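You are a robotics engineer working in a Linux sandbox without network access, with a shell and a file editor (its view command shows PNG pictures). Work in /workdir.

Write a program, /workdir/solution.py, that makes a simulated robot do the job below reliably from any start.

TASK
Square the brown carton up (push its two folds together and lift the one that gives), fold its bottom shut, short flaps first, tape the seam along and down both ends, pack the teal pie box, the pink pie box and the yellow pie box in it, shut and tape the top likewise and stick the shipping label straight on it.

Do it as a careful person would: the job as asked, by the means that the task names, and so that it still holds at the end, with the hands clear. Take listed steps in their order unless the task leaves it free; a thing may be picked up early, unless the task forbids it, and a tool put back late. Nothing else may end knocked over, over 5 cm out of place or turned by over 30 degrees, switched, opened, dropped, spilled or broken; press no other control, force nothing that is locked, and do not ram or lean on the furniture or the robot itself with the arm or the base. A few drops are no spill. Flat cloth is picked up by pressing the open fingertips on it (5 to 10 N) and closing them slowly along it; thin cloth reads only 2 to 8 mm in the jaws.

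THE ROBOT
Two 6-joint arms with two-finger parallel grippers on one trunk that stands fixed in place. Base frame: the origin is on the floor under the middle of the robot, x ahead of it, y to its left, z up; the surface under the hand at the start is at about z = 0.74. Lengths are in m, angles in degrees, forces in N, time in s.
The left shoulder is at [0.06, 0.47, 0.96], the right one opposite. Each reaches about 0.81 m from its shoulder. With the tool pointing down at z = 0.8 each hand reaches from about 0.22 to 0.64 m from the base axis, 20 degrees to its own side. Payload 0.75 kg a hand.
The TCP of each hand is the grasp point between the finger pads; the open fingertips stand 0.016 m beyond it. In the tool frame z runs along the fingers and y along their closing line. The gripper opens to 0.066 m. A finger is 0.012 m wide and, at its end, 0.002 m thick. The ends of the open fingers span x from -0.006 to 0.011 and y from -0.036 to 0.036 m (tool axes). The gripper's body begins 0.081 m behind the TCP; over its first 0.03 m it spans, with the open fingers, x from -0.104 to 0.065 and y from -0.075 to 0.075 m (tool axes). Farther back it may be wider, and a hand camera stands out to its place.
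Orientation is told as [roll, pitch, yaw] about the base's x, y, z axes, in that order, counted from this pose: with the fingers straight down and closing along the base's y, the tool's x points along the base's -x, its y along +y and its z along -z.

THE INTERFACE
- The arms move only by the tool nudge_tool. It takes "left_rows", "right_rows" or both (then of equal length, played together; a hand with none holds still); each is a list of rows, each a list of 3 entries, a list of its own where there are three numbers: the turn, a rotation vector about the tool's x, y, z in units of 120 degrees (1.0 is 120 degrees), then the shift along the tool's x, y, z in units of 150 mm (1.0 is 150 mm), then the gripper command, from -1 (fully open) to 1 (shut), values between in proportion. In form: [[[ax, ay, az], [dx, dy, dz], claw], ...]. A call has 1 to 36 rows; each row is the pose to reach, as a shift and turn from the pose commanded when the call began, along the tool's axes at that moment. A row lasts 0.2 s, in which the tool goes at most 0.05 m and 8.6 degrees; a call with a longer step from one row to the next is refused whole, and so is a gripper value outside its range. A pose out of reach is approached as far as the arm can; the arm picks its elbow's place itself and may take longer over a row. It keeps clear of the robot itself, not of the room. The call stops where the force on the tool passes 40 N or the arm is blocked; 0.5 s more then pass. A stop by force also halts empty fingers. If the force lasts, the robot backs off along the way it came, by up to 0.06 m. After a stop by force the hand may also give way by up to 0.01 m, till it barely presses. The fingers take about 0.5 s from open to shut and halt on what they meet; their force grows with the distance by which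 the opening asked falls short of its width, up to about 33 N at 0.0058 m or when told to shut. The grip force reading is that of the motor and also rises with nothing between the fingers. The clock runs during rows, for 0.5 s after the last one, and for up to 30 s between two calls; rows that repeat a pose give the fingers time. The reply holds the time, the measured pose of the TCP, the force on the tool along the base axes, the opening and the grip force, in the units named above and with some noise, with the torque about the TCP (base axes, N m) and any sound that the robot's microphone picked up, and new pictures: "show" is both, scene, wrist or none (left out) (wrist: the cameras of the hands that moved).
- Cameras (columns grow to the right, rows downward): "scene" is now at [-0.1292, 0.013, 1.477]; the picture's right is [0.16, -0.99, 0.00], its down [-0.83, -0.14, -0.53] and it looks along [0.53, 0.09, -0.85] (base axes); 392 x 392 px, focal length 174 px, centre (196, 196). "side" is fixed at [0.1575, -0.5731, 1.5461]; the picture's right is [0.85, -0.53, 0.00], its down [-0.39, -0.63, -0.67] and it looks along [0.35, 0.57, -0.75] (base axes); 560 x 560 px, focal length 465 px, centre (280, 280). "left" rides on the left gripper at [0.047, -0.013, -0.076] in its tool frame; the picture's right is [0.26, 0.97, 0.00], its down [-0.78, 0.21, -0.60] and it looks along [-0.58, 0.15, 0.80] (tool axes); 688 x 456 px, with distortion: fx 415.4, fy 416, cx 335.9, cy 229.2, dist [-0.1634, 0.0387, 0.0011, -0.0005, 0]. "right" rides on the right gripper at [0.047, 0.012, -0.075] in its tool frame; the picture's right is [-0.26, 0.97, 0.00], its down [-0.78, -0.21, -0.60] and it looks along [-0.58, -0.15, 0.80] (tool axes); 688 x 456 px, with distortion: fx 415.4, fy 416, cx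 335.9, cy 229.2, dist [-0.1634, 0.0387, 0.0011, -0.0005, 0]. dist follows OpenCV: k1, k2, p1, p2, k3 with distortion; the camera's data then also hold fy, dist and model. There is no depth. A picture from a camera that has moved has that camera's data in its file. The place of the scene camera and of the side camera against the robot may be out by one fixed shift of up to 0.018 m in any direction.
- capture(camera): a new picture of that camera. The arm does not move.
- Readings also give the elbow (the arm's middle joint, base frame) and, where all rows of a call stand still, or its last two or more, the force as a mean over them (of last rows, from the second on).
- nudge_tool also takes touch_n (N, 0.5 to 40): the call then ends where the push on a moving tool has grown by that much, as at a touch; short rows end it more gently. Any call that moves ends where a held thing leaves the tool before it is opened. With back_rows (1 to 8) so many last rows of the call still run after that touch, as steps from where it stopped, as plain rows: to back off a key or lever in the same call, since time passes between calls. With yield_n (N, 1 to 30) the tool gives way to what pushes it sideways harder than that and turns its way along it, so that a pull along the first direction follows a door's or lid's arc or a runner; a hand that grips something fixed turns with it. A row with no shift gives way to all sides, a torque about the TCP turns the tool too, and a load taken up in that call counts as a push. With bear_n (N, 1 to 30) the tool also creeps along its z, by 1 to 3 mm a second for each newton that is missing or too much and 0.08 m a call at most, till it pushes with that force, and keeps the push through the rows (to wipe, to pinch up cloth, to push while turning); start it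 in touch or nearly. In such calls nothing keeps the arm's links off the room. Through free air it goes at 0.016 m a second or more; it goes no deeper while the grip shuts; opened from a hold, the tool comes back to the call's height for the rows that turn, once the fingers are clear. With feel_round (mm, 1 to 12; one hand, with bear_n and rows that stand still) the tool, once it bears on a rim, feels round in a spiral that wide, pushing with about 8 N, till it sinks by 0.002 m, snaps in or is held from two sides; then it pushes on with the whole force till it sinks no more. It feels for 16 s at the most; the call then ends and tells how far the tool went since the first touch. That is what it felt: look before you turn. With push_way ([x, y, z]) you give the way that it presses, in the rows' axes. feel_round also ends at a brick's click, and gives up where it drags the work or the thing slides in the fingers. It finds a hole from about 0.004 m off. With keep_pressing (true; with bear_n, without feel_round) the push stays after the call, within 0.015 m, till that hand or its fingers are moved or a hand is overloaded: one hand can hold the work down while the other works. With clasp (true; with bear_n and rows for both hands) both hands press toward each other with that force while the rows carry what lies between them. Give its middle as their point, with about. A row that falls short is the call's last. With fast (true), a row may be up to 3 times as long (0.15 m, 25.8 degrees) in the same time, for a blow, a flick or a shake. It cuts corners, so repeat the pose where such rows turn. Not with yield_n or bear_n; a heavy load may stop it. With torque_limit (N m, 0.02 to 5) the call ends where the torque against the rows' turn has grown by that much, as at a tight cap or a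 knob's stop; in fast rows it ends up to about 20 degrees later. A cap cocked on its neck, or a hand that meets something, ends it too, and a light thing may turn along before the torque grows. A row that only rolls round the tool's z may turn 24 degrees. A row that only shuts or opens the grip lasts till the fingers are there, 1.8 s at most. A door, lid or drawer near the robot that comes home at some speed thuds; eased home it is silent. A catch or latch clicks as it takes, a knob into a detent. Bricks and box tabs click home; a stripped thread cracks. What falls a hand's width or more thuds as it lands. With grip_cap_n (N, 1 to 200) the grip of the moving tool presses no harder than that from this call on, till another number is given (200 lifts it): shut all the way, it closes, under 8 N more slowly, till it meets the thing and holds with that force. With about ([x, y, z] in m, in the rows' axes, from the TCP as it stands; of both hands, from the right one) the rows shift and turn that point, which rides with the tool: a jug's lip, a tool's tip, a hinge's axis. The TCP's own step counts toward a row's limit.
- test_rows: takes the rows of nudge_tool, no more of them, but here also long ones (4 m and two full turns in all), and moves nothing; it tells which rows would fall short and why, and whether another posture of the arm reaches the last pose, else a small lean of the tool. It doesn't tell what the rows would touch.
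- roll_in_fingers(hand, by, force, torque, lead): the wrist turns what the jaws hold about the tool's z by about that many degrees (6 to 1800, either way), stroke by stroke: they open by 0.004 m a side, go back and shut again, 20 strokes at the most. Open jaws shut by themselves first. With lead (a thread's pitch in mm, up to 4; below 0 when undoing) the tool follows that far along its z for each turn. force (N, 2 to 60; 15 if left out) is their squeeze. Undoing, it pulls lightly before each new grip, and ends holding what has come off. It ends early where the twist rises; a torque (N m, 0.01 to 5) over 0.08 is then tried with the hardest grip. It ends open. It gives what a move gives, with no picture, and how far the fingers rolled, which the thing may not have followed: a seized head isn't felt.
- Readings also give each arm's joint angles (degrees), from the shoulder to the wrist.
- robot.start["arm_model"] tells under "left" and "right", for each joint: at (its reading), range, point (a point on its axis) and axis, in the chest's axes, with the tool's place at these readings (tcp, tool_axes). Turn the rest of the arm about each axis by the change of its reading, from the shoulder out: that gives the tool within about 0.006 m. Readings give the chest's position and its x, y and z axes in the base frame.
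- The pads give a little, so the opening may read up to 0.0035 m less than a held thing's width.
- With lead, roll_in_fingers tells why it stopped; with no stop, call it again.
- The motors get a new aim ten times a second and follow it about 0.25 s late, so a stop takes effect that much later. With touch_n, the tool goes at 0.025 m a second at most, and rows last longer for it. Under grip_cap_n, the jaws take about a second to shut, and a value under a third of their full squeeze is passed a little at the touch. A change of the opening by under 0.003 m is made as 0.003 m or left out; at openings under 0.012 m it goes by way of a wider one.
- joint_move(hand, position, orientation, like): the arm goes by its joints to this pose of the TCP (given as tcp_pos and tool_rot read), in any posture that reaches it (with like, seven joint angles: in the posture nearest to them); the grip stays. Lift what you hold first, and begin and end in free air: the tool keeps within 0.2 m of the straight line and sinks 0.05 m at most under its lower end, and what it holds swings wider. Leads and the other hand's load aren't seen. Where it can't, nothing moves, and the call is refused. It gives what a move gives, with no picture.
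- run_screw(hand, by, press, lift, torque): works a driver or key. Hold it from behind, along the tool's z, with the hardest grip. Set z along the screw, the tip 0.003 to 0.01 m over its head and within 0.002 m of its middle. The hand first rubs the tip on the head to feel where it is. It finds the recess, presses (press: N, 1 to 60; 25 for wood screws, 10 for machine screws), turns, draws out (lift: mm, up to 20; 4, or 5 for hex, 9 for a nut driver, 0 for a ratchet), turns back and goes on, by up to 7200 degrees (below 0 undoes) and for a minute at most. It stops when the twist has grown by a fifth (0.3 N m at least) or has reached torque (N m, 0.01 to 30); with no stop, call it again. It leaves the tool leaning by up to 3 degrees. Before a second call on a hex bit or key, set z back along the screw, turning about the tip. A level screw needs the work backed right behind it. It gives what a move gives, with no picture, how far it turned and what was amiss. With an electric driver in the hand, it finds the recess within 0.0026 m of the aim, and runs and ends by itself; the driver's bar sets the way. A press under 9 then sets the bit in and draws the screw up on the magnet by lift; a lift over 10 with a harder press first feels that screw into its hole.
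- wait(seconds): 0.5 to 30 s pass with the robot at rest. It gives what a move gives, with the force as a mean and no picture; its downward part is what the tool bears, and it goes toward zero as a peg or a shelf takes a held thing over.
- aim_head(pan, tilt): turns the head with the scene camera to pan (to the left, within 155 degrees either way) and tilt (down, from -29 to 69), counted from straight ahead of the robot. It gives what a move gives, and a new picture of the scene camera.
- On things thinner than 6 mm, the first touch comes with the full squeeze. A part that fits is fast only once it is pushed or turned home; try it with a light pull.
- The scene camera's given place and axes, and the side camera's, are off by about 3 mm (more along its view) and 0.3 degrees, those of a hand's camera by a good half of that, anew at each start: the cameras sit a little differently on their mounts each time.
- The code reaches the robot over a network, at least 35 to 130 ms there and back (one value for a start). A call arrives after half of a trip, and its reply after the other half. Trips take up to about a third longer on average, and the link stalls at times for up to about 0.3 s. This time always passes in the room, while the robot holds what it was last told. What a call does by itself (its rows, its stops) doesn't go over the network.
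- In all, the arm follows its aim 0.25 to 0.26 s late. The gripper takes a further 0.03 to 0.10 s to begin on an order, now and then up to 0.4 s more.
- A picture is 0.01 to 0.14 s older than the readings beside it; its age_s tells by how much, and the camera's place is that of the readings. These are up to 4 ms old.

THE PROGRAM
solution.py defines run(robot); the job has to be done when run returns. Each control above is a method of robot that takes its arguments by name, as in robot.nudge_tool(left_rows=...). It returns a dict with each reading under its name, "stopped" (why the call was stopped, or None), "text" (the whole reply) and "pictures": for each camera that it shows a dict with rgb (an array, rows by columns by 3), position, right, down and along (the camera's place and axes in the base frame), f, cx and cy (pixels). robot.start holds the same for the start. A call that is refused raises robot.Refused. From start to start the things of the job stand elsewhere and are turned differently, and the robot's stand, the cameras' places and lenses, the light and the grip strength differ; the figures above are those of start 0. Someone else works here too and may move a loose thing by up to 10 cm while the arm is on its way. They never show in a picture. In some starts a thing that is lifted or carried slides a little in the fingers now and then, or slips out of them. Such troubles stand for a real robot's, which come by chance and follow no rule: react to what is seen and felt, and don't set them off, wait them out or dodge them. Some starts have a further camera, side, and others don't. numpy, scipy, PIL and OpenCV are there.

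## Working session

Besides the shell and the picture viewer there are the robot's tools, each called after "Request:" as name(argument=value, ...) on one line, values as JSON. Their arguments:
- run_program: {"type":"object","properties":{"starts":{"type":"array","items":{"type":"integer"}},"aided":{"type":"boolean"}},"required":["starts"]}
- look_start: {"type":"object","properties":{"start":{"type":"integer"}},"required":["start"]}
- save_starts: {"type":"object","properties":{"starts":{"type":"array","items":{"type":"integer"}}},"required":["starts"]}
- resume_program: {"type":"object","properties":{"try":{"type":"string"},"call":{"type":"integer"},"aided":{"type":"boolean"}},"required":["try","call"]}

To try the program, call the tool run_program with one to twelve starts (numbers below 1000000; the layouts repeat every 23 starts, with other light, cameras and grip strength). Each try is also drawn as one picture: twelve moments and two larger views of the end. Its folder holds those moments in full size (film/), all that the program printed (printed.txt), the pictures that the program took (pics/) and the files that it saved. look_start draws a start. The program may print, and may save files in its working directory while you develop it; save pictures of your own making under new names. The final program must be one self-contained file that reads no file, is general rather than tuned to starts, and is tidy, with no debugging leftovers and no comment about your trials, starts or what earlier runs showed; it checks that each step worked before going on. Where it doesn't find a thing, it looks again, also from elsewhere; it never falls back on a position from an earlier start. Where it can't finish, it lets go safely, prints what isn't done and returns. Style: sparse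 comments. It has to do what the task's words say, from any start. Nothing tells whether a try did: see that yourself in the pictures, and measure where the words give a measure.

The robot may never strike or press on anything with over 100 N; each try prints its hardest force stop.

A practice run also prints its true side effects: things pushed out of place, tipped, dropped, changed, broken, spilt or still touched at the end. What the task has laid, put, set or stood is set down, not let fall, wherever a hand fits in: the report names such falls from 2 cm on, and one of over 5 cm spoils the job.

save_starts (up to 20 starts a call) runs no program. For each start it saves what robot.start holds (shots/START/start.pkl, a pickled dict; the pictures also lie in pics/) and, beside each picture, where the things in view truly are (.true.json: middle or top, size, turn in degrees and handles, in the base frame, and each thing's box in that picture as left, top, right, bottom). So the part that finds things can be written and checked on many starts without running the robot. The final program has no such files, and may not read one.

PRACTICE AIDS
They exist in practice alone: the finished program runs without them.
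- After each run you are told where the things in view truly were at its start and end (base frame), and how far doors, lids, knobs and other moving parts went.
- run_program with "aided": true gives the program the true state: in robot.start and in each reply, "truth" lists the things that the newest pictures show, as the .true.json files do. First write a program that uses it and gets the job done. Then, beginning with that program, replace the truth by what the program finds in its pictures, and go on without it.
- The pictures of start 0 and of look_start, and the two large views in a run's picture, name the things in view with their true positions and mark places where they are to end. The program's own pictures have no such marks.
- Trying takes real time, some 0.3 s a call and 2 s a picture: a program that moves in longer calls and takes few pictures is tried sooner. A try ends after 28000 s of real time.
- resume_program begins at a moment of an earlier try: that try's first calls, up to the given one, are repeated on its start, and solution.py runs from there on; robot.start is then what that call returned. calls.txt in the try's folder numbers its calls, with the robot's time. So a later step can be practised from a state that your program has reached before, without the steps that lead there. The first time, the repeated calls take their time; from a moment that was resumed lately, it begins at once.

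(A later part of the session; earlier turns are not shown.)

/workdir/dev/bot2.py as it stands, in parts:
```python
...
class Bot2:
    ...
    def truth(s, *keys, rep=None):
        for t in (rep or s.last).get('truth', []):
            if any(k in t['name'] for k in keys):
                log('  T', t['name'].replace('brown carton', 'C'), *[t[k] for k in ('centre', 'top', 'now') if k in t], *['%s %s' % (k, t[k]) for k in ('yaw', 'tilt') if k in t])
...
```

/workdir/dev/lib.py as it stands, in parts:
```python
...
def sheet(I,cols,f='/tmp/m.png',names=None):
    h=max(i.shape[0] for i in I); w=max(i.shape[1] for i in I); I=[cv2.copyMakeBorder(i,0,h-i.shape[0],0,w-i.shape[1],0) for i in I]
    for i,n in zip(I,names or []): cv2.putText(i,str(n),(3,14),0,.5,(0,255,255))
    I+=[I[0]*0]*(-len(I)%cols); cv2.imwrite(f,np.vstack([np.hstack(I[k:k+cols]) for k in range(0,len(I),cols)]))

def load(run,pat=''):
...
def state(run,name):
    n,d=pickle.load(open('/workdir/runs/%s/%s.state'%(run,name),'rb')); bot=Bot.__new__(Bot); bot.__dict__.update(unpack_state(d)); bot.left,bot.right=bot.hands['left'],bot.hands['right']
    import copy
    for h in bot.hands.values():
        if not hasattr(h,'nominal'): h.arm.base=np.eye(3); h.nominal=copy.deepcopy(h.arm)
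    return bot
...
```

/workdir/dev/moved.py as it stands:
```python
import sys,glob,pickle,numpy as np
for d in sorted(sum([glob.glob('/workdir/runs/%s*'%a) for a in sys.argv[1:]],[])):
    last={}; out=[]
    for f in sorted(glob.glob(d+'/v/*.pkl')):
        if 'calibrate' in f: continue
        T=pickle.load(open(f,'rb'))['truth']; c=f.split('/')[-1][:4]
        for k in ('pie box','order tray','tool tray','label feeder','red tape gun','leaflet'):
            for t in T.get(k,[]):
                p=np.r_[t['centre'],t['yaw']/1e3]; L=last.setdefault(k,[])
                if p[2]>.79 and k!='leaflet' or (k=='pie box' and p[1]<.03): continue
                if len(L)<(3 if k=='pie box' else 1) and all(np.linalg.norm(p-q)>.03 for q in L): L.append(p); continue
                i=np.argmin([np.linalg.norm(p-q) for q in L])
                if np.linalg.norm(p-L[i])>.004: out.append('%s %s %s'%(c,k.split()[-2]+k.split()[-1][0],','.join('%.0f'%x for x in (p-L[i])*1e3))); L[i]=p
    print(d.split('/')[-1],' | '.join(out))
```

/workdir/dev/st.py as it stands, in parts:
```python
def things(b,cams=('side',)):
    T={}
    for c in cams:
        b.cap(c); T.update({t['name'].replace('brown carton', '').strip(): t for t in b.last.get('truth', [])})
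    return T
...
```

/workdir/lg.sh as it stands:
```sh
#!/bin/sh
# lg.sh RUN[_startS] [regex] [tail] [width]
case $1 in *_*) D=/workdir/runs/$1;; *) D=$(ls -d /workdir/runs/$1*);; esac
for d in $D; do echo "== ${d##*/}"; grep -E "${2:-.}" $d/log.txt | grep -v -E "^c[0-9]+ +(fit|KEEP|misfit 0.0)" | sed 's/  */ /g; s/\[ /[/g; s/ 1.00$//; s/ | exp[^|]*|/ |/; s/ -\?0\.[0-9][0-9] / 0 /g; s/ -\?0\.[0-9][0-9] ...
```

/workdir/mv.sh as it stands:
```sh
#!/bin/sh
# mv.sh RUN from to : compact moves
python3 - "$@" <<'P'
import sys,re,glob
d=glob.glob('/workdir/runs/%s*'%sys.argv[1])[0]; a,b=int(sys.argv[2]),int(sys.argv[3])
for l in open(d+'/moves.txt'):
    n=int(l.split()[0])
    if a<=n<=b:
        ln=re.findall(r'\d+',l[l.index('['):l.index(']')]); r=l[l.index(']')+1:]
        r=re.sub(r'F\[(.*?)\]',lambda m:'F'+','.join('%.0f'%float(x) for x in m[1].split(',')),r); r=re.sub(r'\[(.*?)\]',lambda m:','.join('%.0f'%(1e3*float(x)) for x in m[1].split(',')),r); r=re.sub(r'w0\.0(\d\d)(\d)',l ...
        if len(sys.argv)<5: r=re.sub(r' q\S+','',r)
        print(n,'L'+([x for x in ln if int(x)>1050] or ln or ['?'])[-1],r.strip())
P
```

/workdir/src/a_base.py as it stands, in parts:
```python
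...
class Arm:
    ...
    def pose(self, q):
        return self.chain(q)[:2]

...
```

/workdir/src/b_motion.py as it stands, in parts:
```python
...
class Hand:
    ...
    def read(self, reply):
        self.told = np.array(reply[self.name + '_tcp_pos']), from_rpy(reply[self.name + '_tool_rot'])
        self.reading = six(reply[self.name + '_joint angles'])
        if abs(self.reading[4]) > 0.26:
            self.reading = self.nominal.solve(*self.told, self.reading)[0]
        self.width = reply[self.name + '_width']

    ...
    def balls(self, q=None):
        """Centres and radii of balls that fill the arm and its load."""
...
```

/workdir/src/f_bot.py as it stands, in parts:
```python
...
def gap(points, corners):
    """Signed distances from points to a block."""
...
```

```bash
cd /workdir && python3 dev/moved.py 076 2>&1 | tail -30; cat dev/takes.py; python3 dev/takes.py 076 | tail -20; ./lg.sh 076_start15 'find|TROUBLE|STOP' 16 150; ./mv.sh 076_start15 495 504 q
```

```text
076_start10 
076_start15 0261 toolt 4,-2,0,0 | 0261 tapeg 18,-3,0,10 | 0367 tapeg -0,-5,0,-2
076_start17 0349 tapeg 3,-12,0,-3
076_start19 0087 pieb -1,4,0,-1 | 0087 pieb 1,4,0,-1 | 0087 pieb 1,4,0,-1 | 0087 ordert 1,4,0,-1 | 0149 pieb 1,7,0,5 | 0295 tapeg 5,-6,0,-1 | 0352 tapeg -131,359,-4,-174
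076_start20 0271 tapeg -1,-7,0,-4 | 0326 tapeg -2,-6,2,-1 | 0639 tapeg 13,-2,0,-1
076_start4 
exec(open('/workdir/dev/lib.py').read())
import re
for d in sorted(sum([glob.glob('/workdir/runs/%s*'%a) for a in sys.argv[1:]],[])):
    run=d.split('/')[-1]; L=open(d+'/log.txt').read(); M={int(l.split()[0]):l for l in open(d+'/moves.txt')}
    for m in re.finditer(r'c(\d+) +FIT r \[(.*?)\]',L):
        c=int(m[1]); g=[float(x) for x in m[2].split()]
        k=[k for k in range(c,c+10) if k in M and re.search(r' r .*w0\.02',M[k])]
        if not k or c+1 not in M or 'w0.04' not in M[c+1]: continue
        k=k[0]; h=state(run,'calibrate').right; r=re.search(r'r \[(.*?)\] F\[(.*?)\] w(\S+) q(\S+)',M[k]); q=np.radians(eval(r[4])); p=np.array(eval(r[1]))+h.arm.pose(q+h.offset)[0]-h.nominal.pose(q)[0]; A=about(Z,g[2])
        n=re.search(r'c(\d+) +(STOP.{22}|FIT rs \[.*?\])',L[m.end():]) or [0,0,"ok"]; print(run,k,'rel',((p-np.r_[g[:2],GUN_LEVEL])@A*1e3).round(0),'roll %.0f'%np.degrees(np.arcsin(h.arm.pose(q+h.offset)[1][2,1])),'w',r[3],re.search(r'w(\S+)',M[k+1])[1],'F',r[2],int(n[1])-k,n[2])
076_start15 264 rel [-183.   34.   -7.] roll 6 w 0.0225 0.0217 F -4.5, 1.6, 6.8 5 FIT rs [35.1687 -0.1878 -0.0079]
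076_start15 370 rel [-183.   33.   -7.] roll 5 w 0.0225 0.0217 F -7.7, 1.8, 5.2 7 FIT rs [38.497  -0.1852 -0.008 ]
076_start19 278 rel [-181.   34.   -7.] roll 12 w 0.0229 0.0218 F -5.2, 0.7, 7.3 28 FIT rs [49.6829 -0.1835 -0.0082]
076_start19 298 rel [-184.   34.   -7.] roll 6 w 0.0227 0.0218 F -6.4, 1.1, 3.9 8 FIT rs [49.6829 -0.1835 -0.0082]
076_start20 252 rel [-179.   35.   -4.] roll 11 w 0.0230 0.0218 F -4.4, -0.3, 6.7 27 FIT rs [49.7168 -0.191  -0.0092]
076_start20 274 rel [-181.   35.   -5.] roll 11 w 0.0230 0.0218 F -5.5, 1.6, 8.3 5 FIT rs [49.7168 -0.191  -0.0092]
076_start20 586 rel [-180.   35.   -6.] roll 10 w 0.0230 0.0218 F -5.7, 1.3, 6.6 5 FIT rs [48.442  -0.1768 -0.0107]
== 076_start15
c461 find teal pie box 455 219 93 m1.00 | err -2 1 0.36
c461 find pink pie box 376 215 92 m0.50 | err -2 0 -0.10
c461 find yellow pie box 295 211 93 m1.00 | err -4 -0 0.40
c497 find teal pie box 456 215 92 m0.71 | err -2 -3 -0.14
c497 find pink pie box None m0.43 | err None
c497 find yellow pie box None m0.00 | err None
c503 STOP row 2 (left hand): the force on the tool passed its limit at 40 N (the readings are from after the stop)
c503 TROUBLE open_for_packing a move was stopped: row 2 (left hand): the force on the tool passed its limit at 40 N (the readings [2112, 2069, 2034]
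c522 find teal pie box 455 220 93 m1.00 | err -2 2 0.53
c522 find pink pie box 376 216 93 m0.45 | err -2 1 -0.07
c522 find yellow pie box 295 211 93 m1.00 | err -4 -0 0.50
c524 find teal pie box 457 215 93 m0.69 | err -1 -3 0.11
c524 find pink pie box None m0.47 | err None
c524 find yellow pie box None m0.00 | err None
c528 STOP row 2 (left hand): the force on the tool passed its limit at 46 N (the readings are from after the stop)
c528 TROUBLE open_for_packing a move was stopped: row 2 (left hand): the force on the tool passed its limit at 46 N (the readings [2112, 2069, 2034]
496 L1076 l 452,258,903 F1,0,3 w66 q32,25,85,-7,75,-54
498 L2031 l 454,216,805 F2,-1,2 w66 q30,33,92,7,52,-62
499 L2032 l 454,214,804 F-0,0,3 w66 q30,33,92,8,51,-63
500 L2032 l 454,214,803 F4,-2,-4 w65 q30,33,92,8,51,-63
501 L2032 l 455,214,806 F-1,-0,-6 w65 q30,33,92,7,51,-62
502 L2033 l 452,208,793 F-11,4,20 w63 q31,34,93,8,49,-63
503 L2034 l 450,208,791 F-7,4,7 w64 q31,35,93,8,49,-63
```

```bash
cd /workdir && ls runs/076_start17/pics | tail -8; ls runs/076_start15/pics | tail -8; cat dev/lib.py
```

```text
454_right.json
454_right.png
456_left.json
456_left.png
464_scene.json
464_scene.png
465_side.json
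465_side.png
561_left.json
561_left.png
563_left.json
563_left.png
568_scene.json
568_scene.png
569_side.json
569_side.png
import sys,glob,pickle,os,time
sys.path.insert(0,'/workdir/dev'); from truths import truths
for _f in sorted(glob.glob('/workdir/src/*.py')): exec(compile(open(_f).read(),_f,'exec'))
np.set_printoptions(precision=4,suppress=True,linewidth=200)
def shot(s):
    st=pickle.load(open('/workdir/shots/%d/start.pkl'%s,'rb')); hs=[Hand(h,st) for h in HANDS]; v=View('scene',st['pictures']['scene'])
    sp=[h.spheres() for h in hs]; v.balance(table_white([v]),np.concatenate([a for a,_ in sp]),np.concatenate([r for _,r in sp])); return st,v
def draw(v,parts=None,tint=BROWN,k=1,span=None,crop=None,gain=1.2):
    im=np.clip(v.rgb[...,::-1]*gain,0,255).astype(np.uint8); im[v.hidden>0.5,0]=120
    im=cv2.resize(im,None,fx=k,fy=k,interpolation=cv2.INTER_CUBIC); P=lambda p:tuple(int(round(((c+0.5)*k-0.5)*16)) for c in p)
    if parts is not None and v.depth(np.concatenate(parts)).min()>0.02:
        sp,n=v.outline(parts)
        if len(sp):
            px=v.pixel(spot_points(np.concatenate(parts),sp)); m,g,o=v.edges(px,n,span or v.blur*1.5,tint)
            for a,b,c,d in zip(px,m,g,o):
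                cv2.circle(im,P(a),20,(0,255,0) if c else (0,0,255) if d else (255,255,0),-1,cv2.LINE_AA,4)
                if c: cv2.line(im,P(a),P(b),(255,0,255),1,cv2.LINE_AA,4)
    if crop is not None:
        c=v.pixel(crop[0]); x,y=int(c[0]*k),int(c[1]*k); w,h=crop[1]; im=cv2.copyMakeBorder(im,h,h,w,w,0)[y+h//2:y+h//2+h,x+w//2:x+w//2+w]
    return im
def sheet(I,cols,f='/tmp/m.png',names=None):
    h=max(i.shape[0] for i in I); w=max(i.shape[1] for i in I); I=[cv2.copyMakeBorder(i,0,h-i.shape[0],0,w-i.shape[1],0) for i in I]
    for i,n in zip(I,names or []): cv2.putText(i,str(n),(3,14),0,.5,(0,255,255))
    I+=[I[0]*0]*(-len(I)%cols); cv2.imwrite(f,np.vstack([np.hstack(I[k:k+cols]) for k in range(0,len(I),cols)]))

def load(run,pat=''):
    V=[]
    for f in sorted(glob.glob('/workdir/runs/%s/v/*%s*.pkl'%(run,pat))):
        d=pickle.load(open(f,'rb')); v=View.__new__(View); v.__dict__.update(d['view']); v.rgb=cv2.imdecode(v.rgb,1); v.hidden=np.zeros(v.rgb.shape[:2],np.float32); v.truth=d['truth']; v.file=os.path.basename(f); v.carton=d['carton']; v.white=d['white']
        if not hasattr(v,'arms'):
            b=state(run,'cal'); v.arms=[]
            if v.name in HANDS: h=b.hands[v.name]; h.reading=v.reading; b.place(v); v.arms=h.bodies()
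        if v.name in v.white: v.balance(v.white[v.name])
        if v.name=='scene' and os.path.exists('/workdir/runs/%s/calibrate.state'%run):
            e=state(run,'calibrate').edge; v.hidden[v.silhouette([box((e,e),(-1,1),(TABLE-.25,TABLE))])>0]=1
        V.append(v)
    return V
def unpack_state(o):
    if isinstance(o, tuple) and len(o) == 3 and isinstance(o[0], str) and o[0] == '@':
        c = globals()[o[1]]; x = c.__new__(c); x.__dict__.update(unpack_state(o[2])); return x
    if isinstance(o, dict): return {k: unpack_state(v) for k, v in o.items()}
    return o
def state(run,name):
    n,d=pickle.load(open('/workdir/runs/%s/%s.state'%(run,name),'rb')); bot=Bot.__new__(Bot); bot.__dict__.update(unpack_state(d)); bot.left,bot.right=bot.hands['left'],bot.hands['right']
    import copy
    for h in bot.hands.values():
        if not hasattr(h,'nominal'): h.arm.base=np.eye(3); h.nominal=copy.deepcopy(h.arm)
    return bot
def resid(v,parts,tint=BROWN,span=3):
    sp,n=v.outline(parts); px=v.pixel(spot_points(np.concatenate(parts),sp)); m,g,o=v.edges(px,n,span,tint); r=((m-px)*n).sum(1); return r[g],g.sum(),(g|o).sum()
```

```bash
cd /workdir && python3 - <<'E'
exec(open('dev/lib.py').read())
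I=[cv2.imread('runs/076_start17/pics/465_side.png')[60:330,100:420],cv2.imread('runs/076_start15/pics/569_side.png')[60:330,100:420]]
I=[cv2.resize(i,None,fx=1.8,fy=1.8,interpolation=cv2.INTER_CUBIC) for i in I]
sheet(I,2)
E
grep -n "PIE_LEVEL =" -A8 src/e_things.py; grep -n "def pie_parts" -A4 src/e_things.py; for s in 20; do ./mv.sh 076_start20 392 404 q; done
```

```text
23:def pie_parts(values):
24-    z = values[3] if len(values) > 3 else PIE_LEVEL
25-    return [block(np.r_[values[:2], z], level(values[2]), (-0.059, 0.059), (-0.024, 0.024), (-0.018, 0.018))]
26-
27-
393 L1076 l 469,116,907 F-5,5,1 w66 q43,36,67,-5,71,-136
395 L2031 l 425,122,807 F-1,1,1 w66 q42,44,72,6,68,-142
396 L2032 l 426,124,806 F-3,2,2 w66 q41,44,72,6,68,-142
397 L2033 l 426,124,786 F1,-1,3 w66 q41,46,73,6,66,-142
398 L473 l 425,124,784 F3,-3,2 w47 q41,46,73,6,66,-142
399 L2071 l 427,123,826 F1,-1,-7 w47 q41,42,72,6,71,-141
400 L2072 l 428,123,956 F0,0,-5 w47 q41,35,59,6,91,-140
402 L1076 l 409,140,1015 F2,-2,-4 w47 q41,28,58,6,98,-139
403 L1076 l 342,60,978 F8,-9,-1 w47 q51,18,83,14,64,-44
404 L2075 l 387,-52,891 F-2,2,2 w47 q62,47,50,-12,66,-27
```

View /tmp/m.png

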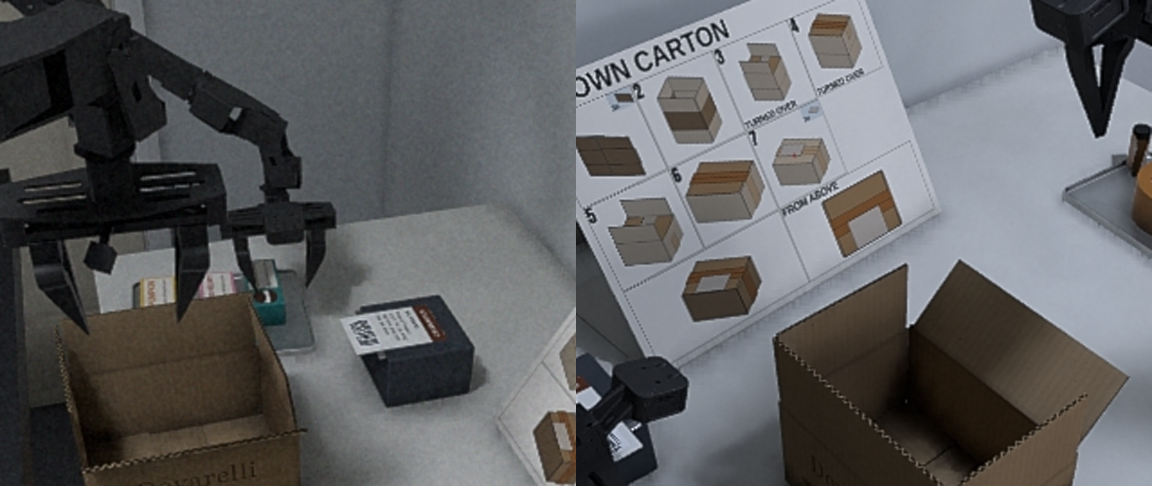

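```bash
cd /workdir && python3 - <<'E'
exec(open('dev/lib.py').read())
import json
b=state('076_start17','calibrate'); h=b.left
print(np.degrees(h.offset), h.mount)
q=np.radians([26,42,78,6,58,-76]); print(h.arm.pose(q+h.offset)[0]-h.nominal.pose(q)[0])
for r in ('076_start15','076_start20','075_start8'):
    h=state(r,'calibrate').left; print(r,np.degrees(h.offset), h.mount, h.arm.pose(q+h.offset)[0]-h.nominal.pose(q)[0])
a=cv2.imread('runs/076_start17/pics/465_side.png')[160:270,150:310]
a=cv2.resize(a,None,fx=4,fy=4,interpolation=cv2.INTER_CUBIC)
c=cv2.imread('runs/076_start17/pics/456_left.png')
sheet([np.clip(a*1.5,0,255).astype(np.uint8),c],2)
E
cat src/g_survey.py | sed -n '1,130p'
```

```text
[-1.4459  0.4168 -0.0622  2.2972 -0.5832 -0.5846] [ 0.0013  0.     -0.0001 -0.0044  0.001   0.0006]
[ 0.0049  0.0042 -0.001 ]
076_start15 [-0.1039  0.1237  0.0823  0.1711 -0.662   0.6786] [ 0.0005 -0.0004 -0.0029 -0.0021 -0.     -0.0001] [ 0.0017 -0.     -0.0014]
076_start20 [-0.1614  0.7394 -0.5041 -0.8616  0.6924  1.1591] [-0.0005  0.0021 -0.0023 -0.0012  0.0019  0.0013] [ 0.0008  0.0041 -0.003 ]
075_start8 [-1.4044  0.0456 -0.1953  3.4296  0.2698 -1.0848] [-0.0008  0.0007  0.0008 -0.0016  0.0003  0.0004] [0.002  0.0012 0.0016]
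# ---------------------------------------------------------------- survey and calibration

HEAD_AIMS = (-6, 38), (-12, 50), (4, 46)
CALIBRATION_VIEWS = {
    'left': [(-50, 20, 10, 0.36), (-40, 20, 30, 0.33), (-50, 20, -80, 0.27), (-30, 20, -100, 0.31), (10, 20, 40, 0.3),
             (40, 20, 0, 0.35), (70, 20, 100, 0.35)],
    'right': [(80, 20, 0, 0.41), (100, -40, -10, 0.27), (10, -15, -90, 0.27), (-20, 20, -10, 0.34), (-70, 20, -30, 0.36),
              (-100, -50, -80, 0.34), (-30, -5, 100, 0.26)]}


def find_flat(view):
    return find(view, FLAT, (0.5, -0.15), 0.33)


def survey(bot):
    """Finds the table's edge and the flat carton with the scene camera."""
    for name in HANDS:
        bot.travel(name, AWAY[name])
    for pan, tilt in HEAD_AIMS:
        bot.call('aim_head', pan=pan, tilt=tilt)
        view = bot.snap('scene')
        bot.white['scene'] = table_white([view])
        view.balance(bot.white['scene'])
        bot.edge = table_edge(view)
        place = find_flat(view)
        if place is not None:
            bot.carton = Lying(*place, 2)
            return view
    raise Trouble('the flat carton was not found')


def calibration_views(bot, hand):
    views = []
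    for how in CALIBRATION_VIEWS[hand.name]:
        aim = hand.viewing(bot.carton.at(0, 0.18, 0) + Y * (0.08 if hand is bot.left else -0.02), *how)
        inward = unit((hand.arm.shoulder - aim.p) * [1, 1, 0])
        for slid in (aim.moved(inward * by) for by in np.arange(0, 0.13, 0.02)):
            if hand.reaches(slid, 0.15) and bot.room(hand, hand.posture(slid)) > 0.03:
                bot.travel(hand.name, slid)
                bot.grip(hand.name, hand.w, 1)
                views.append(bot.snap(hand.name))
                break
    bot.travel(hand.name, AWAY[hand.name])
    bot.white[hand.name] = table_white(views)
    for view in views:
        view.balance(bot.white[hand.name])
    return views


def solve_calibration(bot, views):
    """Fits the joints' offsets and the mounts of arms and cameras so that all views agree on the flat carton."""
    def shape(values):
        bot.head = values[3:9]
        for hand, own in zip(bot.hands.values(), values[9:].reshape(2, 14)):
            hand.q = hand.q + own[:6] - hand.offset
            hand.offset, hand.mount, hand.arm.base = own[:6], own[6:12], rot((*own[12:], 0))
        for view in views:
            bot.place(view)
        return FLAT.shape(values[:3])

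    def mount(shift, turn):
        return np.r_[[shift] * 3, np.radians([turn] * 3)]

    arm = np.r_[np.radians([0.7, 0.4, 0.4, 2, 2, 2]), mount(0.002, 0.15), np.radians([0.3, 0.3])]
    found = fit(shape, np.r_[bot.carton.values[:3], np.zeros(34)], np.r_[0.02, 0.02, 3, mount(0.012, 0.3), arm, arm],
                views, BROWN, (0.045, 0.025, 0.012, 0.006, 0.003, 0.002), 0.0003)
    shape(found.values)
    return found


def calibrate(bot):
    before = survey(bot)
    views = [view for hand in bot.hands.values() for view in calibration_views(bot, hand)]
    after = bot.view('scene')
    place = find_flat(after)
    need(place is not None and abs((place - bot.carton.values[:3]) / [0.003, 0.003, 1]).max() < 1, 'the carton was moved')
    found = solve_calibration(bot, [before, after] + views)
    need(found.match > 0.7, 'the cameras do not agree on the carton')
    bot.carton, bot.edge, bot.before = Lying(*found.values[:3], 2), table_edge(after), after


def seek(bot, name, kind, spots, tilt=-20, reach=0.26, short=0.0):
    """Looks for a thing with a hand's camera, at one spot after the other or somewhat short of it."""
    for x, y in spots:
        bot.face(name, np.array([x - short, y, TABLE + 0.03]), 0.42, tilt=tilt)
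        place = find(bot.view(name), kind, (x, y), reach, bot.carton.parts())
        if place is not None:
            return place
    raise Trouble('the %s was not found' % kind.name)


def find_gun(bot):
    bot.gun = seek(bot, 'right', GUN, [(0.5, -0.52), (0.5, -0.62), (0.55, -0.42), (0.42, -0.45)], short=0.08)
    bot.things['gun'] = gun_blocks(bot.gun)


def find_label(bot):
    bot.label = seek(bot, 'left', LABEL, [(0.66, 0.13), (0.62, 0.24), (0.62, 0.02)], 20, 0.2)
    bot.things['feeder'] = feeder_blocks(bot.label)


def note_pies(bot, spot, reach):
    """Notes the unpacked pie boxes that the left camera shows round a spot, and returns their colours."""
    view, seen = bot.view('left'), set()
    for colour in PIES:
        place = None if colour in bot.packed else find(view, PIES[colour], spot, reach, bot.carton.parts())
        if place is not None:
            bot.pies[colour], bot.things[colour] = place, pie_parts(place)
            seen.add(colour)
    return seen


def find_pies(bot):
    wanted = set(PIES) - set(bot.packed)
    for spot in ((0.44, 0.2), (0.42, 0.29), (0.42, 0.08), (0.52, 0.2), (0.34, 0.2), (0.45, -0.1)):
        bot.face('left', np.r_[spot, PIE_LEVEL], 0.42)
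        wanted -= note_pies(bot, spot, 0.24)
        if not wanted:
            return
    raise Trouble('the %s pie box was not found' % min(wanted))


def find_things(bot):
    find_gun(bot)
    find_pies(bot)
    find_label(bot)
    bot.things.pop('unknown', None)


# ---------------------------------------------------------------- looking at the carton
```

View /tmp/m.png

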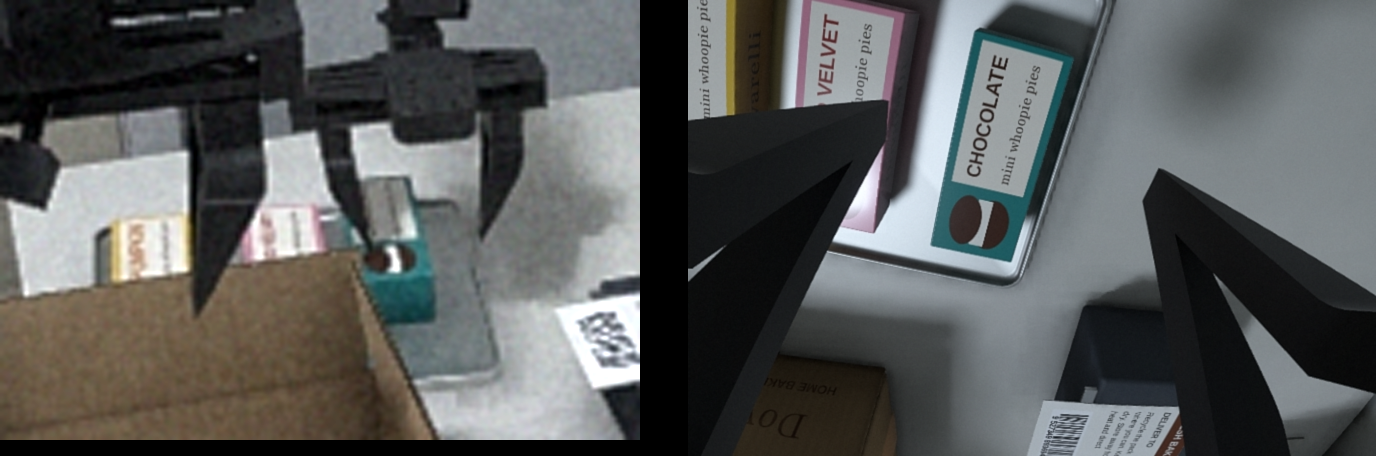

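```bash
cd /workdir && python3 - <<'E'
exec(open('dev/lib.py').read())
a=cv2.imread('runs/076_start15/pics/568_scene.png')[170:320,60:260]
a=cv2.resize(a,None,fx=3,fy=3,interpolation=cv2.INTER_CUBIC)
c=cv2.imread('runs/076_start15/pics/563_left.png')
sheet([np.clip(a*1.5,0,255).astype(np.uint8),c],2)
v=load('076_start15','0524')[0]
for t in v.truth: print(str(t)[:200])
E
./mv.sh 076_start15 523 528 q
```

```text
C
pie box
C inside
shipping label
order tray
label feeder
C front top flap
C back top flap
C right top flap
C back wall
C left top flap
C left wall
C back bottom flap
C right wall
523 L1076 l 452,256,904 F1,-0,3 w66 q32,26,85,-7,75,-54
525 L2031 l 455,216,806 F2,-1,2 w66 q30,33,92,7,52,-62
526 L2032 l 455,215,805 F-3,2,4 w65 q30,33,92,8,52,-62
527 L2033 l 453,210,795 F-15,7,24 w62 q31,34,93,8,50,-62
528 L2034 l 451,208,793 F-6,2,6 w64 q31,34,93,8,49,-62
```

View /tmp/m.png

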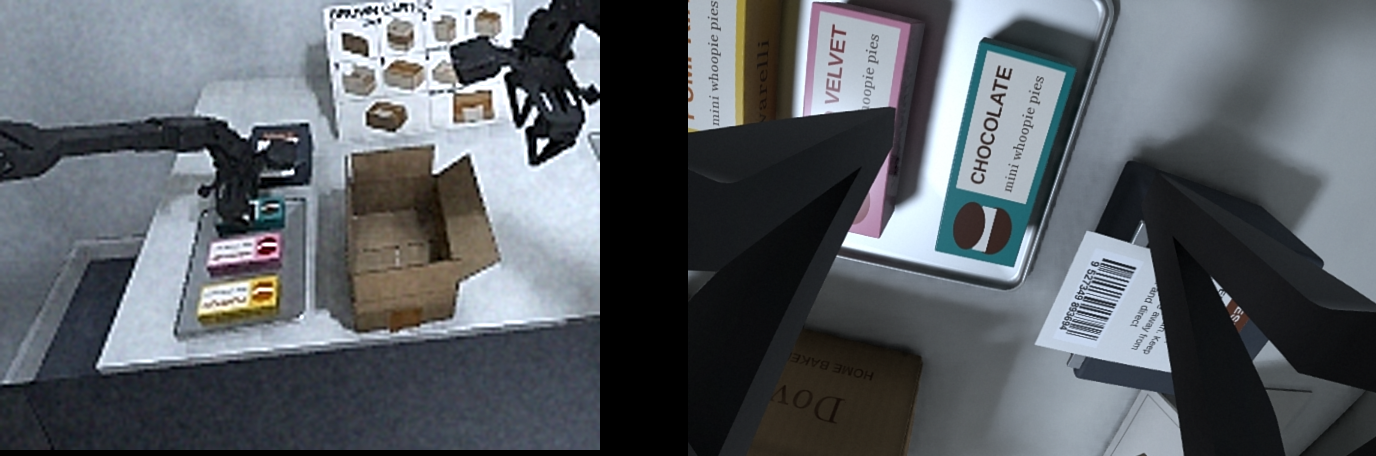

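```bash
cd /workdir && cat src/e_things.py | sed -n '1,86p'; python3 - <<'E'
exec(open('dev/lib.py').read())
v=load('076_start15','0524')[0]
for k in ('pie box','shipping label','order tray','label feeder'): print(k,str(v.truth[k])[:330])
b=state('076_start15','turn_back'); print(b.label, [ (c.min(0),c.max(0)) for c in b.things['feeder']])
h=b.left; h.w=.064; q=np.radians([31,34,93,8,50,-62])+h.offset; c,r=h.balls(q)
for n,t in b.things.items():
    g=np.min([gap(c,k)-r for k in t],0); print(n,g.min().round(4),c[g.argmin()])
E
```

```text
# ---------------------------------------------------------------- the other things

GUN_LEVEL, PIE_LEVEL, LABEL_LEVEL = TABLE + 0.033, TABLE + 0.022, TABLE + 0.075
LABEL_LENGTH, LABEL_BAND = 0.114, 0.019


def level(yaw):
    return heading(yaw), heading(yaw + 90), Z


def gun_parts(roller, axes):
    """Roll and handle. From the roller's middle the axes run forward, toward the roll and along the roller."""
    ring = [(0.0545 * cos(a) - 0.1045, 0.0545 * sin(a) + 0.06, z) for a in range(0, 360, 20) for z in (-0.025, 0.024)]
    bar = [(u, 0.033 + w * s, z * t) for w, z in ((0.0114, 0.007), (0.009, 0.0118), (0.004, 0.014))
           for u in (-0.2945, -0.1645) for s in (-1, 1) for t in (-1, 1)]
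    return [roller + np.array(points) @ np.array(axes) for points in (ring, bar)]


def lying_gun(values):
    return gun_parts(np.r_[values[:2], GUN_LEVEL], level(values[2]))


def pie_parts(values):
    z = values[3] if len(values) > 3 else PIE_LEVEL
    return [block(np.r_[values[:2], z], level(values[2]), (-0.059, 0.059), (-0.024, 0.024), (-0.018, 0.018))]


def label_parts(values):
    """The label's white part, from the middle of its free edge."""
    z = values[3] if len(values) > 3 else LABEL_LEVEL
    return [block(np.r_[values[:2], z], level(values[2]), (0, LABEL_LENGTH - LABEL_BAND), (-0.038, 0.038), (-0.0002, 0))]


def gun_blocks(values):
    spans = [((-0.16, -0.05), (0.005, 0.115), (0, 0.06)), ((-0.165, 0.012), (-0.015, 0.05), (0, 0.06)),
             ((-0.295, -0.165), (0.022, 0.044), (0, 0.047))]
    return [block(np.r_[values[:2], TABLE], level(values[2]), *span) for span in spans]


def feeder_blocks(label):
    return [block(np.r_[label[:2], TABLE], level(label[2]), *span) for span in
            (((0.02, 0.145), (-0.06, 0.06), (0, 0.075)), ((0, 0.02), (-0.038, 0.038), (0.07, 0.075)))]


@dataclass(frozen=True)
class Kind:
    """What a thing looks like: shape(x, y, yaw), its tint, its yaws, how much room is round it and how well it has to match."""
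    name: str
    shape: object
    tint: Tint
    yaws: range
    rim: float = 0.006
    match: float = 0.33


FLAT = Kind('flat carton', lambda values: Lying(*values, 2).parts(), BROWN, range(-175, 0, 8))
GUN = Kind('tape gun', lying_gun, BROWN, range(-60, 61, 10))
LABEL = Kind('label', label_parts, WHITE, range(-50, 51, 10), 0.012, 0.6)
PIES = {name: Kind(name + ' pie box', pie_parts, tint, range(0, 180, 15)) for name, tint in PIE_TINTS.items()}


def find(view, kind, middle, reach, ignore=()):
    """Searches the table within reach of a point, but not the parts to be ignored; returns (x, y, yaw) or None."""
    top = np.concatenate(kind.shape(ZERO))[:, 2].max()
    region = block(np.r_[middle[:2], 0], np.eye(3), (-reach, reach), (-reach, reach), (TABLE, top))
    inside = view.silhouette([region]) > view.silhouette([part for part in ignore if view.depth(part).min() > 0.02])
    votes = np.where(inside, evidence(view, kind.tint), -1).astype(np.float32)
    place = middle
    for limit in (reach, 0.02):
        score, place = search(view, votes, kind.shape, [(*place[:2], yaw) for yaw in kind.yaws], limit, kind.rim)
    found = fit(kind.shape, place, [0.02, 0.02, 8], [view], kind.tint, (0.012, 0.006, 0.003, 0.002))
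    shown = view.inside(view.pixel(np.concatenate(kind.shape(found.values)))).mean()
    sure = score > 0.5 and found.match > kind.match and shown > 0.7 and (found.doubt < [0.004, 0.004, 3]).all()
    return found.values if sure else None


def table_edge(view):
    """Where the table begins, ahead of the robot."""
    points = grid(0.15, 0.42, -0.55, 0.3, 0.004) + Z * TABLE
    pixels = view.pixel(points)
    plain = (abs(sample(view.share(BROWN), pixels)) < 0.05) & (sample(view.light, pixels) > 1.9)
    rows = plain.mean(1)
    steps = [rows[i:i + 4].min() - rows[i - 4:i].min() for i in range(4, len(rows) - 4)]
    return points[4 + int(np.argmax(steps)), 0, 0]


pie box [{'name': 'pie box', 'centre': array([0.4577, 0.2182, 0.762 ]), 'size': [0.118, 0.048, 0.036], 'yaw': np.float64(92.56945668914466), 'tilt': 0, 'foot_top_z': [0.744, 0.78]}, {'name': 'pie box', 'centre': array([0.3787, 0.2148, 0.762 ]), 'size': [0.118, 0.048, 0.036], 'yaw': np.float64(92.56945668914466), 'tilt': 0, 'foot_top_z':
shipping label [{'name': 'shipping label', 'centre': array([0.5604, 0.1754, 0.815 ]), 'size': [0.076, 0.114, 0.0], 'yaw': np.float64(-90.43054331085534), 'tilt': 0, 'foot_top_z': [0.814, 0.816]}]
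order tray [{'name': 'order tray', 'centre': array([0.3787, 0.2148, 0.745 ]), 'size': [0.24, 0.2, 0.011], 'yaw': np.float64(2.5694566891446584), 'tilt': 0, 'foot_top_z': [0.74, 0.751]}]
label feeder [{'name': 'label feeder', 'centre': array([0.5864, 0.1752, 0.777 ]), 'size': [0.12, 0.118, 0.075], 'yaw': np.float64(-90.43054331085534), 'tilt': 0, 'foot_top_z': [0.74, 0.815]}]
[0.4997 0.1765 0.0001] [(array([0.5197, 0.1165, 0.74  ]), array([0.6447, 0.2365, 0.815 ])), (array([0.4997, 0.1385, 0.81  ]), array([0.5197, 0.2145, 0.815 ]))]
robot 0.0928 [0.06   0.47   0.9598]
table 0.0373 [0.4855 0.2161 0.7773]
leaflet 0.244 [0.5289 0.2016 0.8688]
teal 0.0038 [0.4835 0.216  0.7773]
pink 0.0161 [0.4114 0.2192 0.792 ]
yellow 0.0911 [0.4051 0.2268 0.8071]
feeder 0.0011 [0.4986 0.1988 0.8107]
gun 0.6167 [0.4819 0.1048 0.9042]
```

```bash
cd /workdir && sed -n '130,211p' src/g_survey.py; grep -n "def " src/c_vision.py; sed -n '/def area/,/^    def [a-z]*(/p;/def misfit/,/^$/p;/^def fit/,/^def /p' src/c_vision.py
```

```text
# ---------------------------------------------------------------- looking at the carton

def refit(views, guess):
    """The carton that the views show near the guess, and a score up to 1."""
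    found = fit(lambda values: guess.like(*values).parts(), guess.values, guess.spread, views, BROWN, wobble=0.003)
    carton = guess.like(*found.values)
    parts = carton.parts()
    whole = [view for view in views if view.depth(np.concatenate(parts)).min() > 0.02]
    return found.match - 2 * np.mean([misfit(view, parts, BROWN) for view in whole]), carton


def flap_scores(view, flaps, others):
    """How well each of the flaps fills the carton's silhouette, and how clearly its rim shows."""
    votes = evidence(view, BROWN) * (view.hidden == 0) * ~grown(view.silhouette(others), 0.002 * view.scale)
    shade, scores = np.log(view.light), []
    for flap in flaps:
        rim = np.linspace(flap[2:4].mean(0), flap[6:].mean(0), 30)
        pixels = view.pixel(rim)
        across = unit(pixels[-1] - pixels[0])[::-1] * [1, -1] * view.blur / 2
        contrast = np.ptp(sample(shade, np.array([pixels - across, pixels, pixels + across])), axis=0)
        shown = view.inside(pixels) & (sample(view.hidden, pixels[None])[0] < 0.3) & ~view.screened(rim, others)
        filled = votes[view.silhouette([flap]) > 0].sum() / view.scale ** 2
        scores.append(np.mean((np.minimum(contrast / 0.3, 1) - 0.4) * shown) + filled / 0.004)
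    return np.array(scores)


def scan_flaps(views, carton, expected):
    """Turns one flap after the other to where the views show it."""
    flaps = list(carton.flaps)
    for i in (FAR, NEAR, LEFT, RIGHT):
        if i in (LEFT, RIGHT) and max(flaps[FAR], flaps[NEAR]) > 25:
            flaps[i] = 89
            continue
        angles = np.arange(0 if carton.inverted or i in (LEFT, RIGHT) else -60, 91, 2)
        choices = [carton.with_flaps(*flaps[:i], angle, *flaps[i + 1:]).parts() for angle in angles]
        turned = [parts.pop(3 * i + 1) for parts in choices]
        scores = sum(flap_scores(view, turned, choices[0]) for view in views)
        flaps[i] = angles[np.argmax(scores - 0.5 * np.tanh(abs(angles - expected[i]) / 30))]
    return carton.with_flaps(*flaps)


def recognise(views, guess):
    score, carton = refit(views, guess)
    for _ in range(2):
        if isinstance(carton, Standing) and score > 0:
            other = scan_flaps(views, carton, guess.flaps)
            if abs(np.subtract(other.flaps, carton.flaps)).max() < 4:
                return score, other
            score, carton = refit(views, other)
    return score, carton


def look(bot, *names, also=()):
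    """Measures the carton with the scene camera and those of the named hands, which move off it for that."""
    for name in sorted(names, key=lambda name: norm(bot.hands[name].tip - bot.carton.centre)):
        bot.face(name, bot.carton.centre, 0.42, -21 if name == 'left' else 32, 5)
    views = [bot.view(name) for name in ('scene', *names)]
    results = [recognise(views, bot.carton)]
    if results[0][0] < 0.6:
        votes = evidence(views[0], BROWN)
        for guess in [bot.carton, *bot.carton.variants(), *also]:
            places = [(guess.x, guess.y, guess.yaw + by) for by in range(-45, 46, 9)]
            place = search(views[0], votes, lambda values: guess.like(*values).parts(), places, 0.15, 0.008)[1]
            results.append(recognise(views, guess.like(*place)))
    score, carton = max(results, key=lambda result: result[0])
    need(score > 0.3, 'the carton was not recognised')
    bot.carton, bot.before = carton, views[0]
    return views


def shifted(before, after, parts):
    """How much better the carton's earlier picture fits somewhere else than where it was."""
    pattern, votes = (evidence(view, BROWN) * (view.hidden == 0) for view in (before, after))
    pattern *= grown(before.silhouette(parts), 4)
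    scores = cv2.matchTemplate(np.pad(votes, 30), pattern, cv2.TM_CCORR)
    return (scores.max() - scores[30, 30]) / abs(pattern).sum()


def still_there(bot):
    need(shifted(bot.before, bot.view('scene'), bot.carton.parts()) < 0.02, 'the carton has been moved')


24:    def __init__(self, name, picture, arms, reading=None):
36:    def place(self, mount, hand=None):
45:    def scale(self):
49:    def distort(self, xy):
56:    def depth(self, points):
59:    def flat(self, points):
63:    def pixel(self, points):
66:    def on(self, pixels, z):
75:    def inside(self, pixels, margin=2):
78:    def screened(self, points, blocks):
86:    def table_colours(self):
91:    def balance(self, white):
99:    def signal(self, tint):
102:    def share(self, tint):
105:    def stripe(self, tint, spot, normal, across):
114:    def area(self, tint, parts):
119:    def silhouette(self, parts, scale=1):
126:    def outline(self, parts):
145:        def covered(by):
155:    def edges(self, pixels, normals, span, tint):
163:        def sides(values):
181:def grown(mask, by):
185:def grid(x0, x1, y0, y1, step):
190:def sample(image, pixels):
195:def spot_points(corners, spots):
200:def block(origin, axes, *spans):
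204:def table_white(views):
218:def fit(shape, guess, spread, views, tint, reaches=(0.02, 0.01, 0.005, 0.003), wobble=0.001):
246:        def misses(x):
267:def evidence(view, tint):
275:def misfit(view, parts, tint):
284:def search(view, votes, shape, places, reach, rim):
    def area(self, tint, parts):
        """About how many square metres of the tint show within the parts' silhouette."""
        tinted = ~grown((self.share(tint) < tint.share) | (self.light < 0.6), 1)
        return (tinted * self.silhouette(parts)).sum() / self.scale ** 2

    def silhouette(self, parts, scale=1):
def fit(shape, guess, spread, views, tint, reaches=(0.02, 0.01, 0.005, 0.003), wobble=0.001):
    """Fits the parameters of shape(values), a list of convex parts, to the tint's edges in the views.

    reaches: how far to look for an edge, round by round. wobble: how far a camera's place may be off.
    """
    guess, spread, n = np.array(guess, float), np.array(spread, float), len(guess)
    x = np.zeros(n + 2 * len(views))
    hessian, match, count = np.eye(len(x)), 0.0, 0
    for reach in reaches:
        parts, found, expected = shape(guess + x[:n] * spread), [], 0
        for k, view in enumerate(views):
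            corners = np.concatenate(parts)
            if view.depth(corners).min() < 0.02:
                continue
            spots, normals = view.outline(parts)
            if len(spots) < 4:
                continue
            points = spot_points(corners, spots)
            scale = view.f[0] / np.median(view.depth(points))
            span = float(np.clip(reach * scale, 2, 90))
            shift = x[n + 2 * k:n + 2 * k + 2] * wobble * scale
            pixels, good, open_ = view.edges(view.pixel(points) + shift, normals, span, tint)
            expected += (good | open_).sum()
            if good.any():
                found.append((k, view, spots[good], normals[good], pixels[good], scale, max(0.6, span / 6)))
        if not found:
            return Fit(guess, spread, 0.0, 0)

        def misses(x):
            corners = np.concatenate(shape(guess + x[:n] * spread))
            return np.concatenate([
                ((view.pixel(spot_points(corners, spots)) + x[n + 2 * k:n + 2 * k + 2] * wobble * scale - pixels)
                 * normals).sum(1) / noise for k, view, spots, normals, pixels, scale, noise in found])

        worth = np.concatenate([np.full(len(f[2]), min(1, 30 / len(f[2]))) for f in found])
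        for _ in range(2):
            miss = misses(x)
            J = np.column_stack([(misses(x + 1e-3 * e) - miss) / 1e-3 for e in np.eye(len(x))])
            step = np.zeros(len(x))
            for tolerance in (8, 4, 2, 1.5, 1.5):
                weighted = J.T * (worth / (1 + ((miss + J @ step) / tolerance) ** 2))
                hessian = weighted @ J + np.eye(len(x))
                step = -np.linalg.solve(hessian, weighted @ miss + x)
            x = x + step
        count = int((abs(misses(x)) < 2).sum())
        match = count / max(expected, 1)
    return Fit(guess + x[:n] * spread, np.sqrt(np.diag(np.linalg.inv(hessian)))[:n] * spread, match, count)


def evidence(view, tint):
def misfit(view, parts, tint):
    """The area where the tint and the parts' silhouette disagree, as a share of the silhouette."""
    inside, tinted, hidden = view.silhouette(parts) > 0, view.share(tint) > tint.share, view.hidden > 0
    slack = 0.004 * view.scale
    missing = ~grown(~inside, slack) & ~binary_fill_holes(inside & (tinted | hidden))
    extra = grown(inside, 0.025 * view.scale) & ~grown(inside, slack) & tinted & ~hidden
    return (missing.sum() + extra.sum()) / (inside.sum() + 1)
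```

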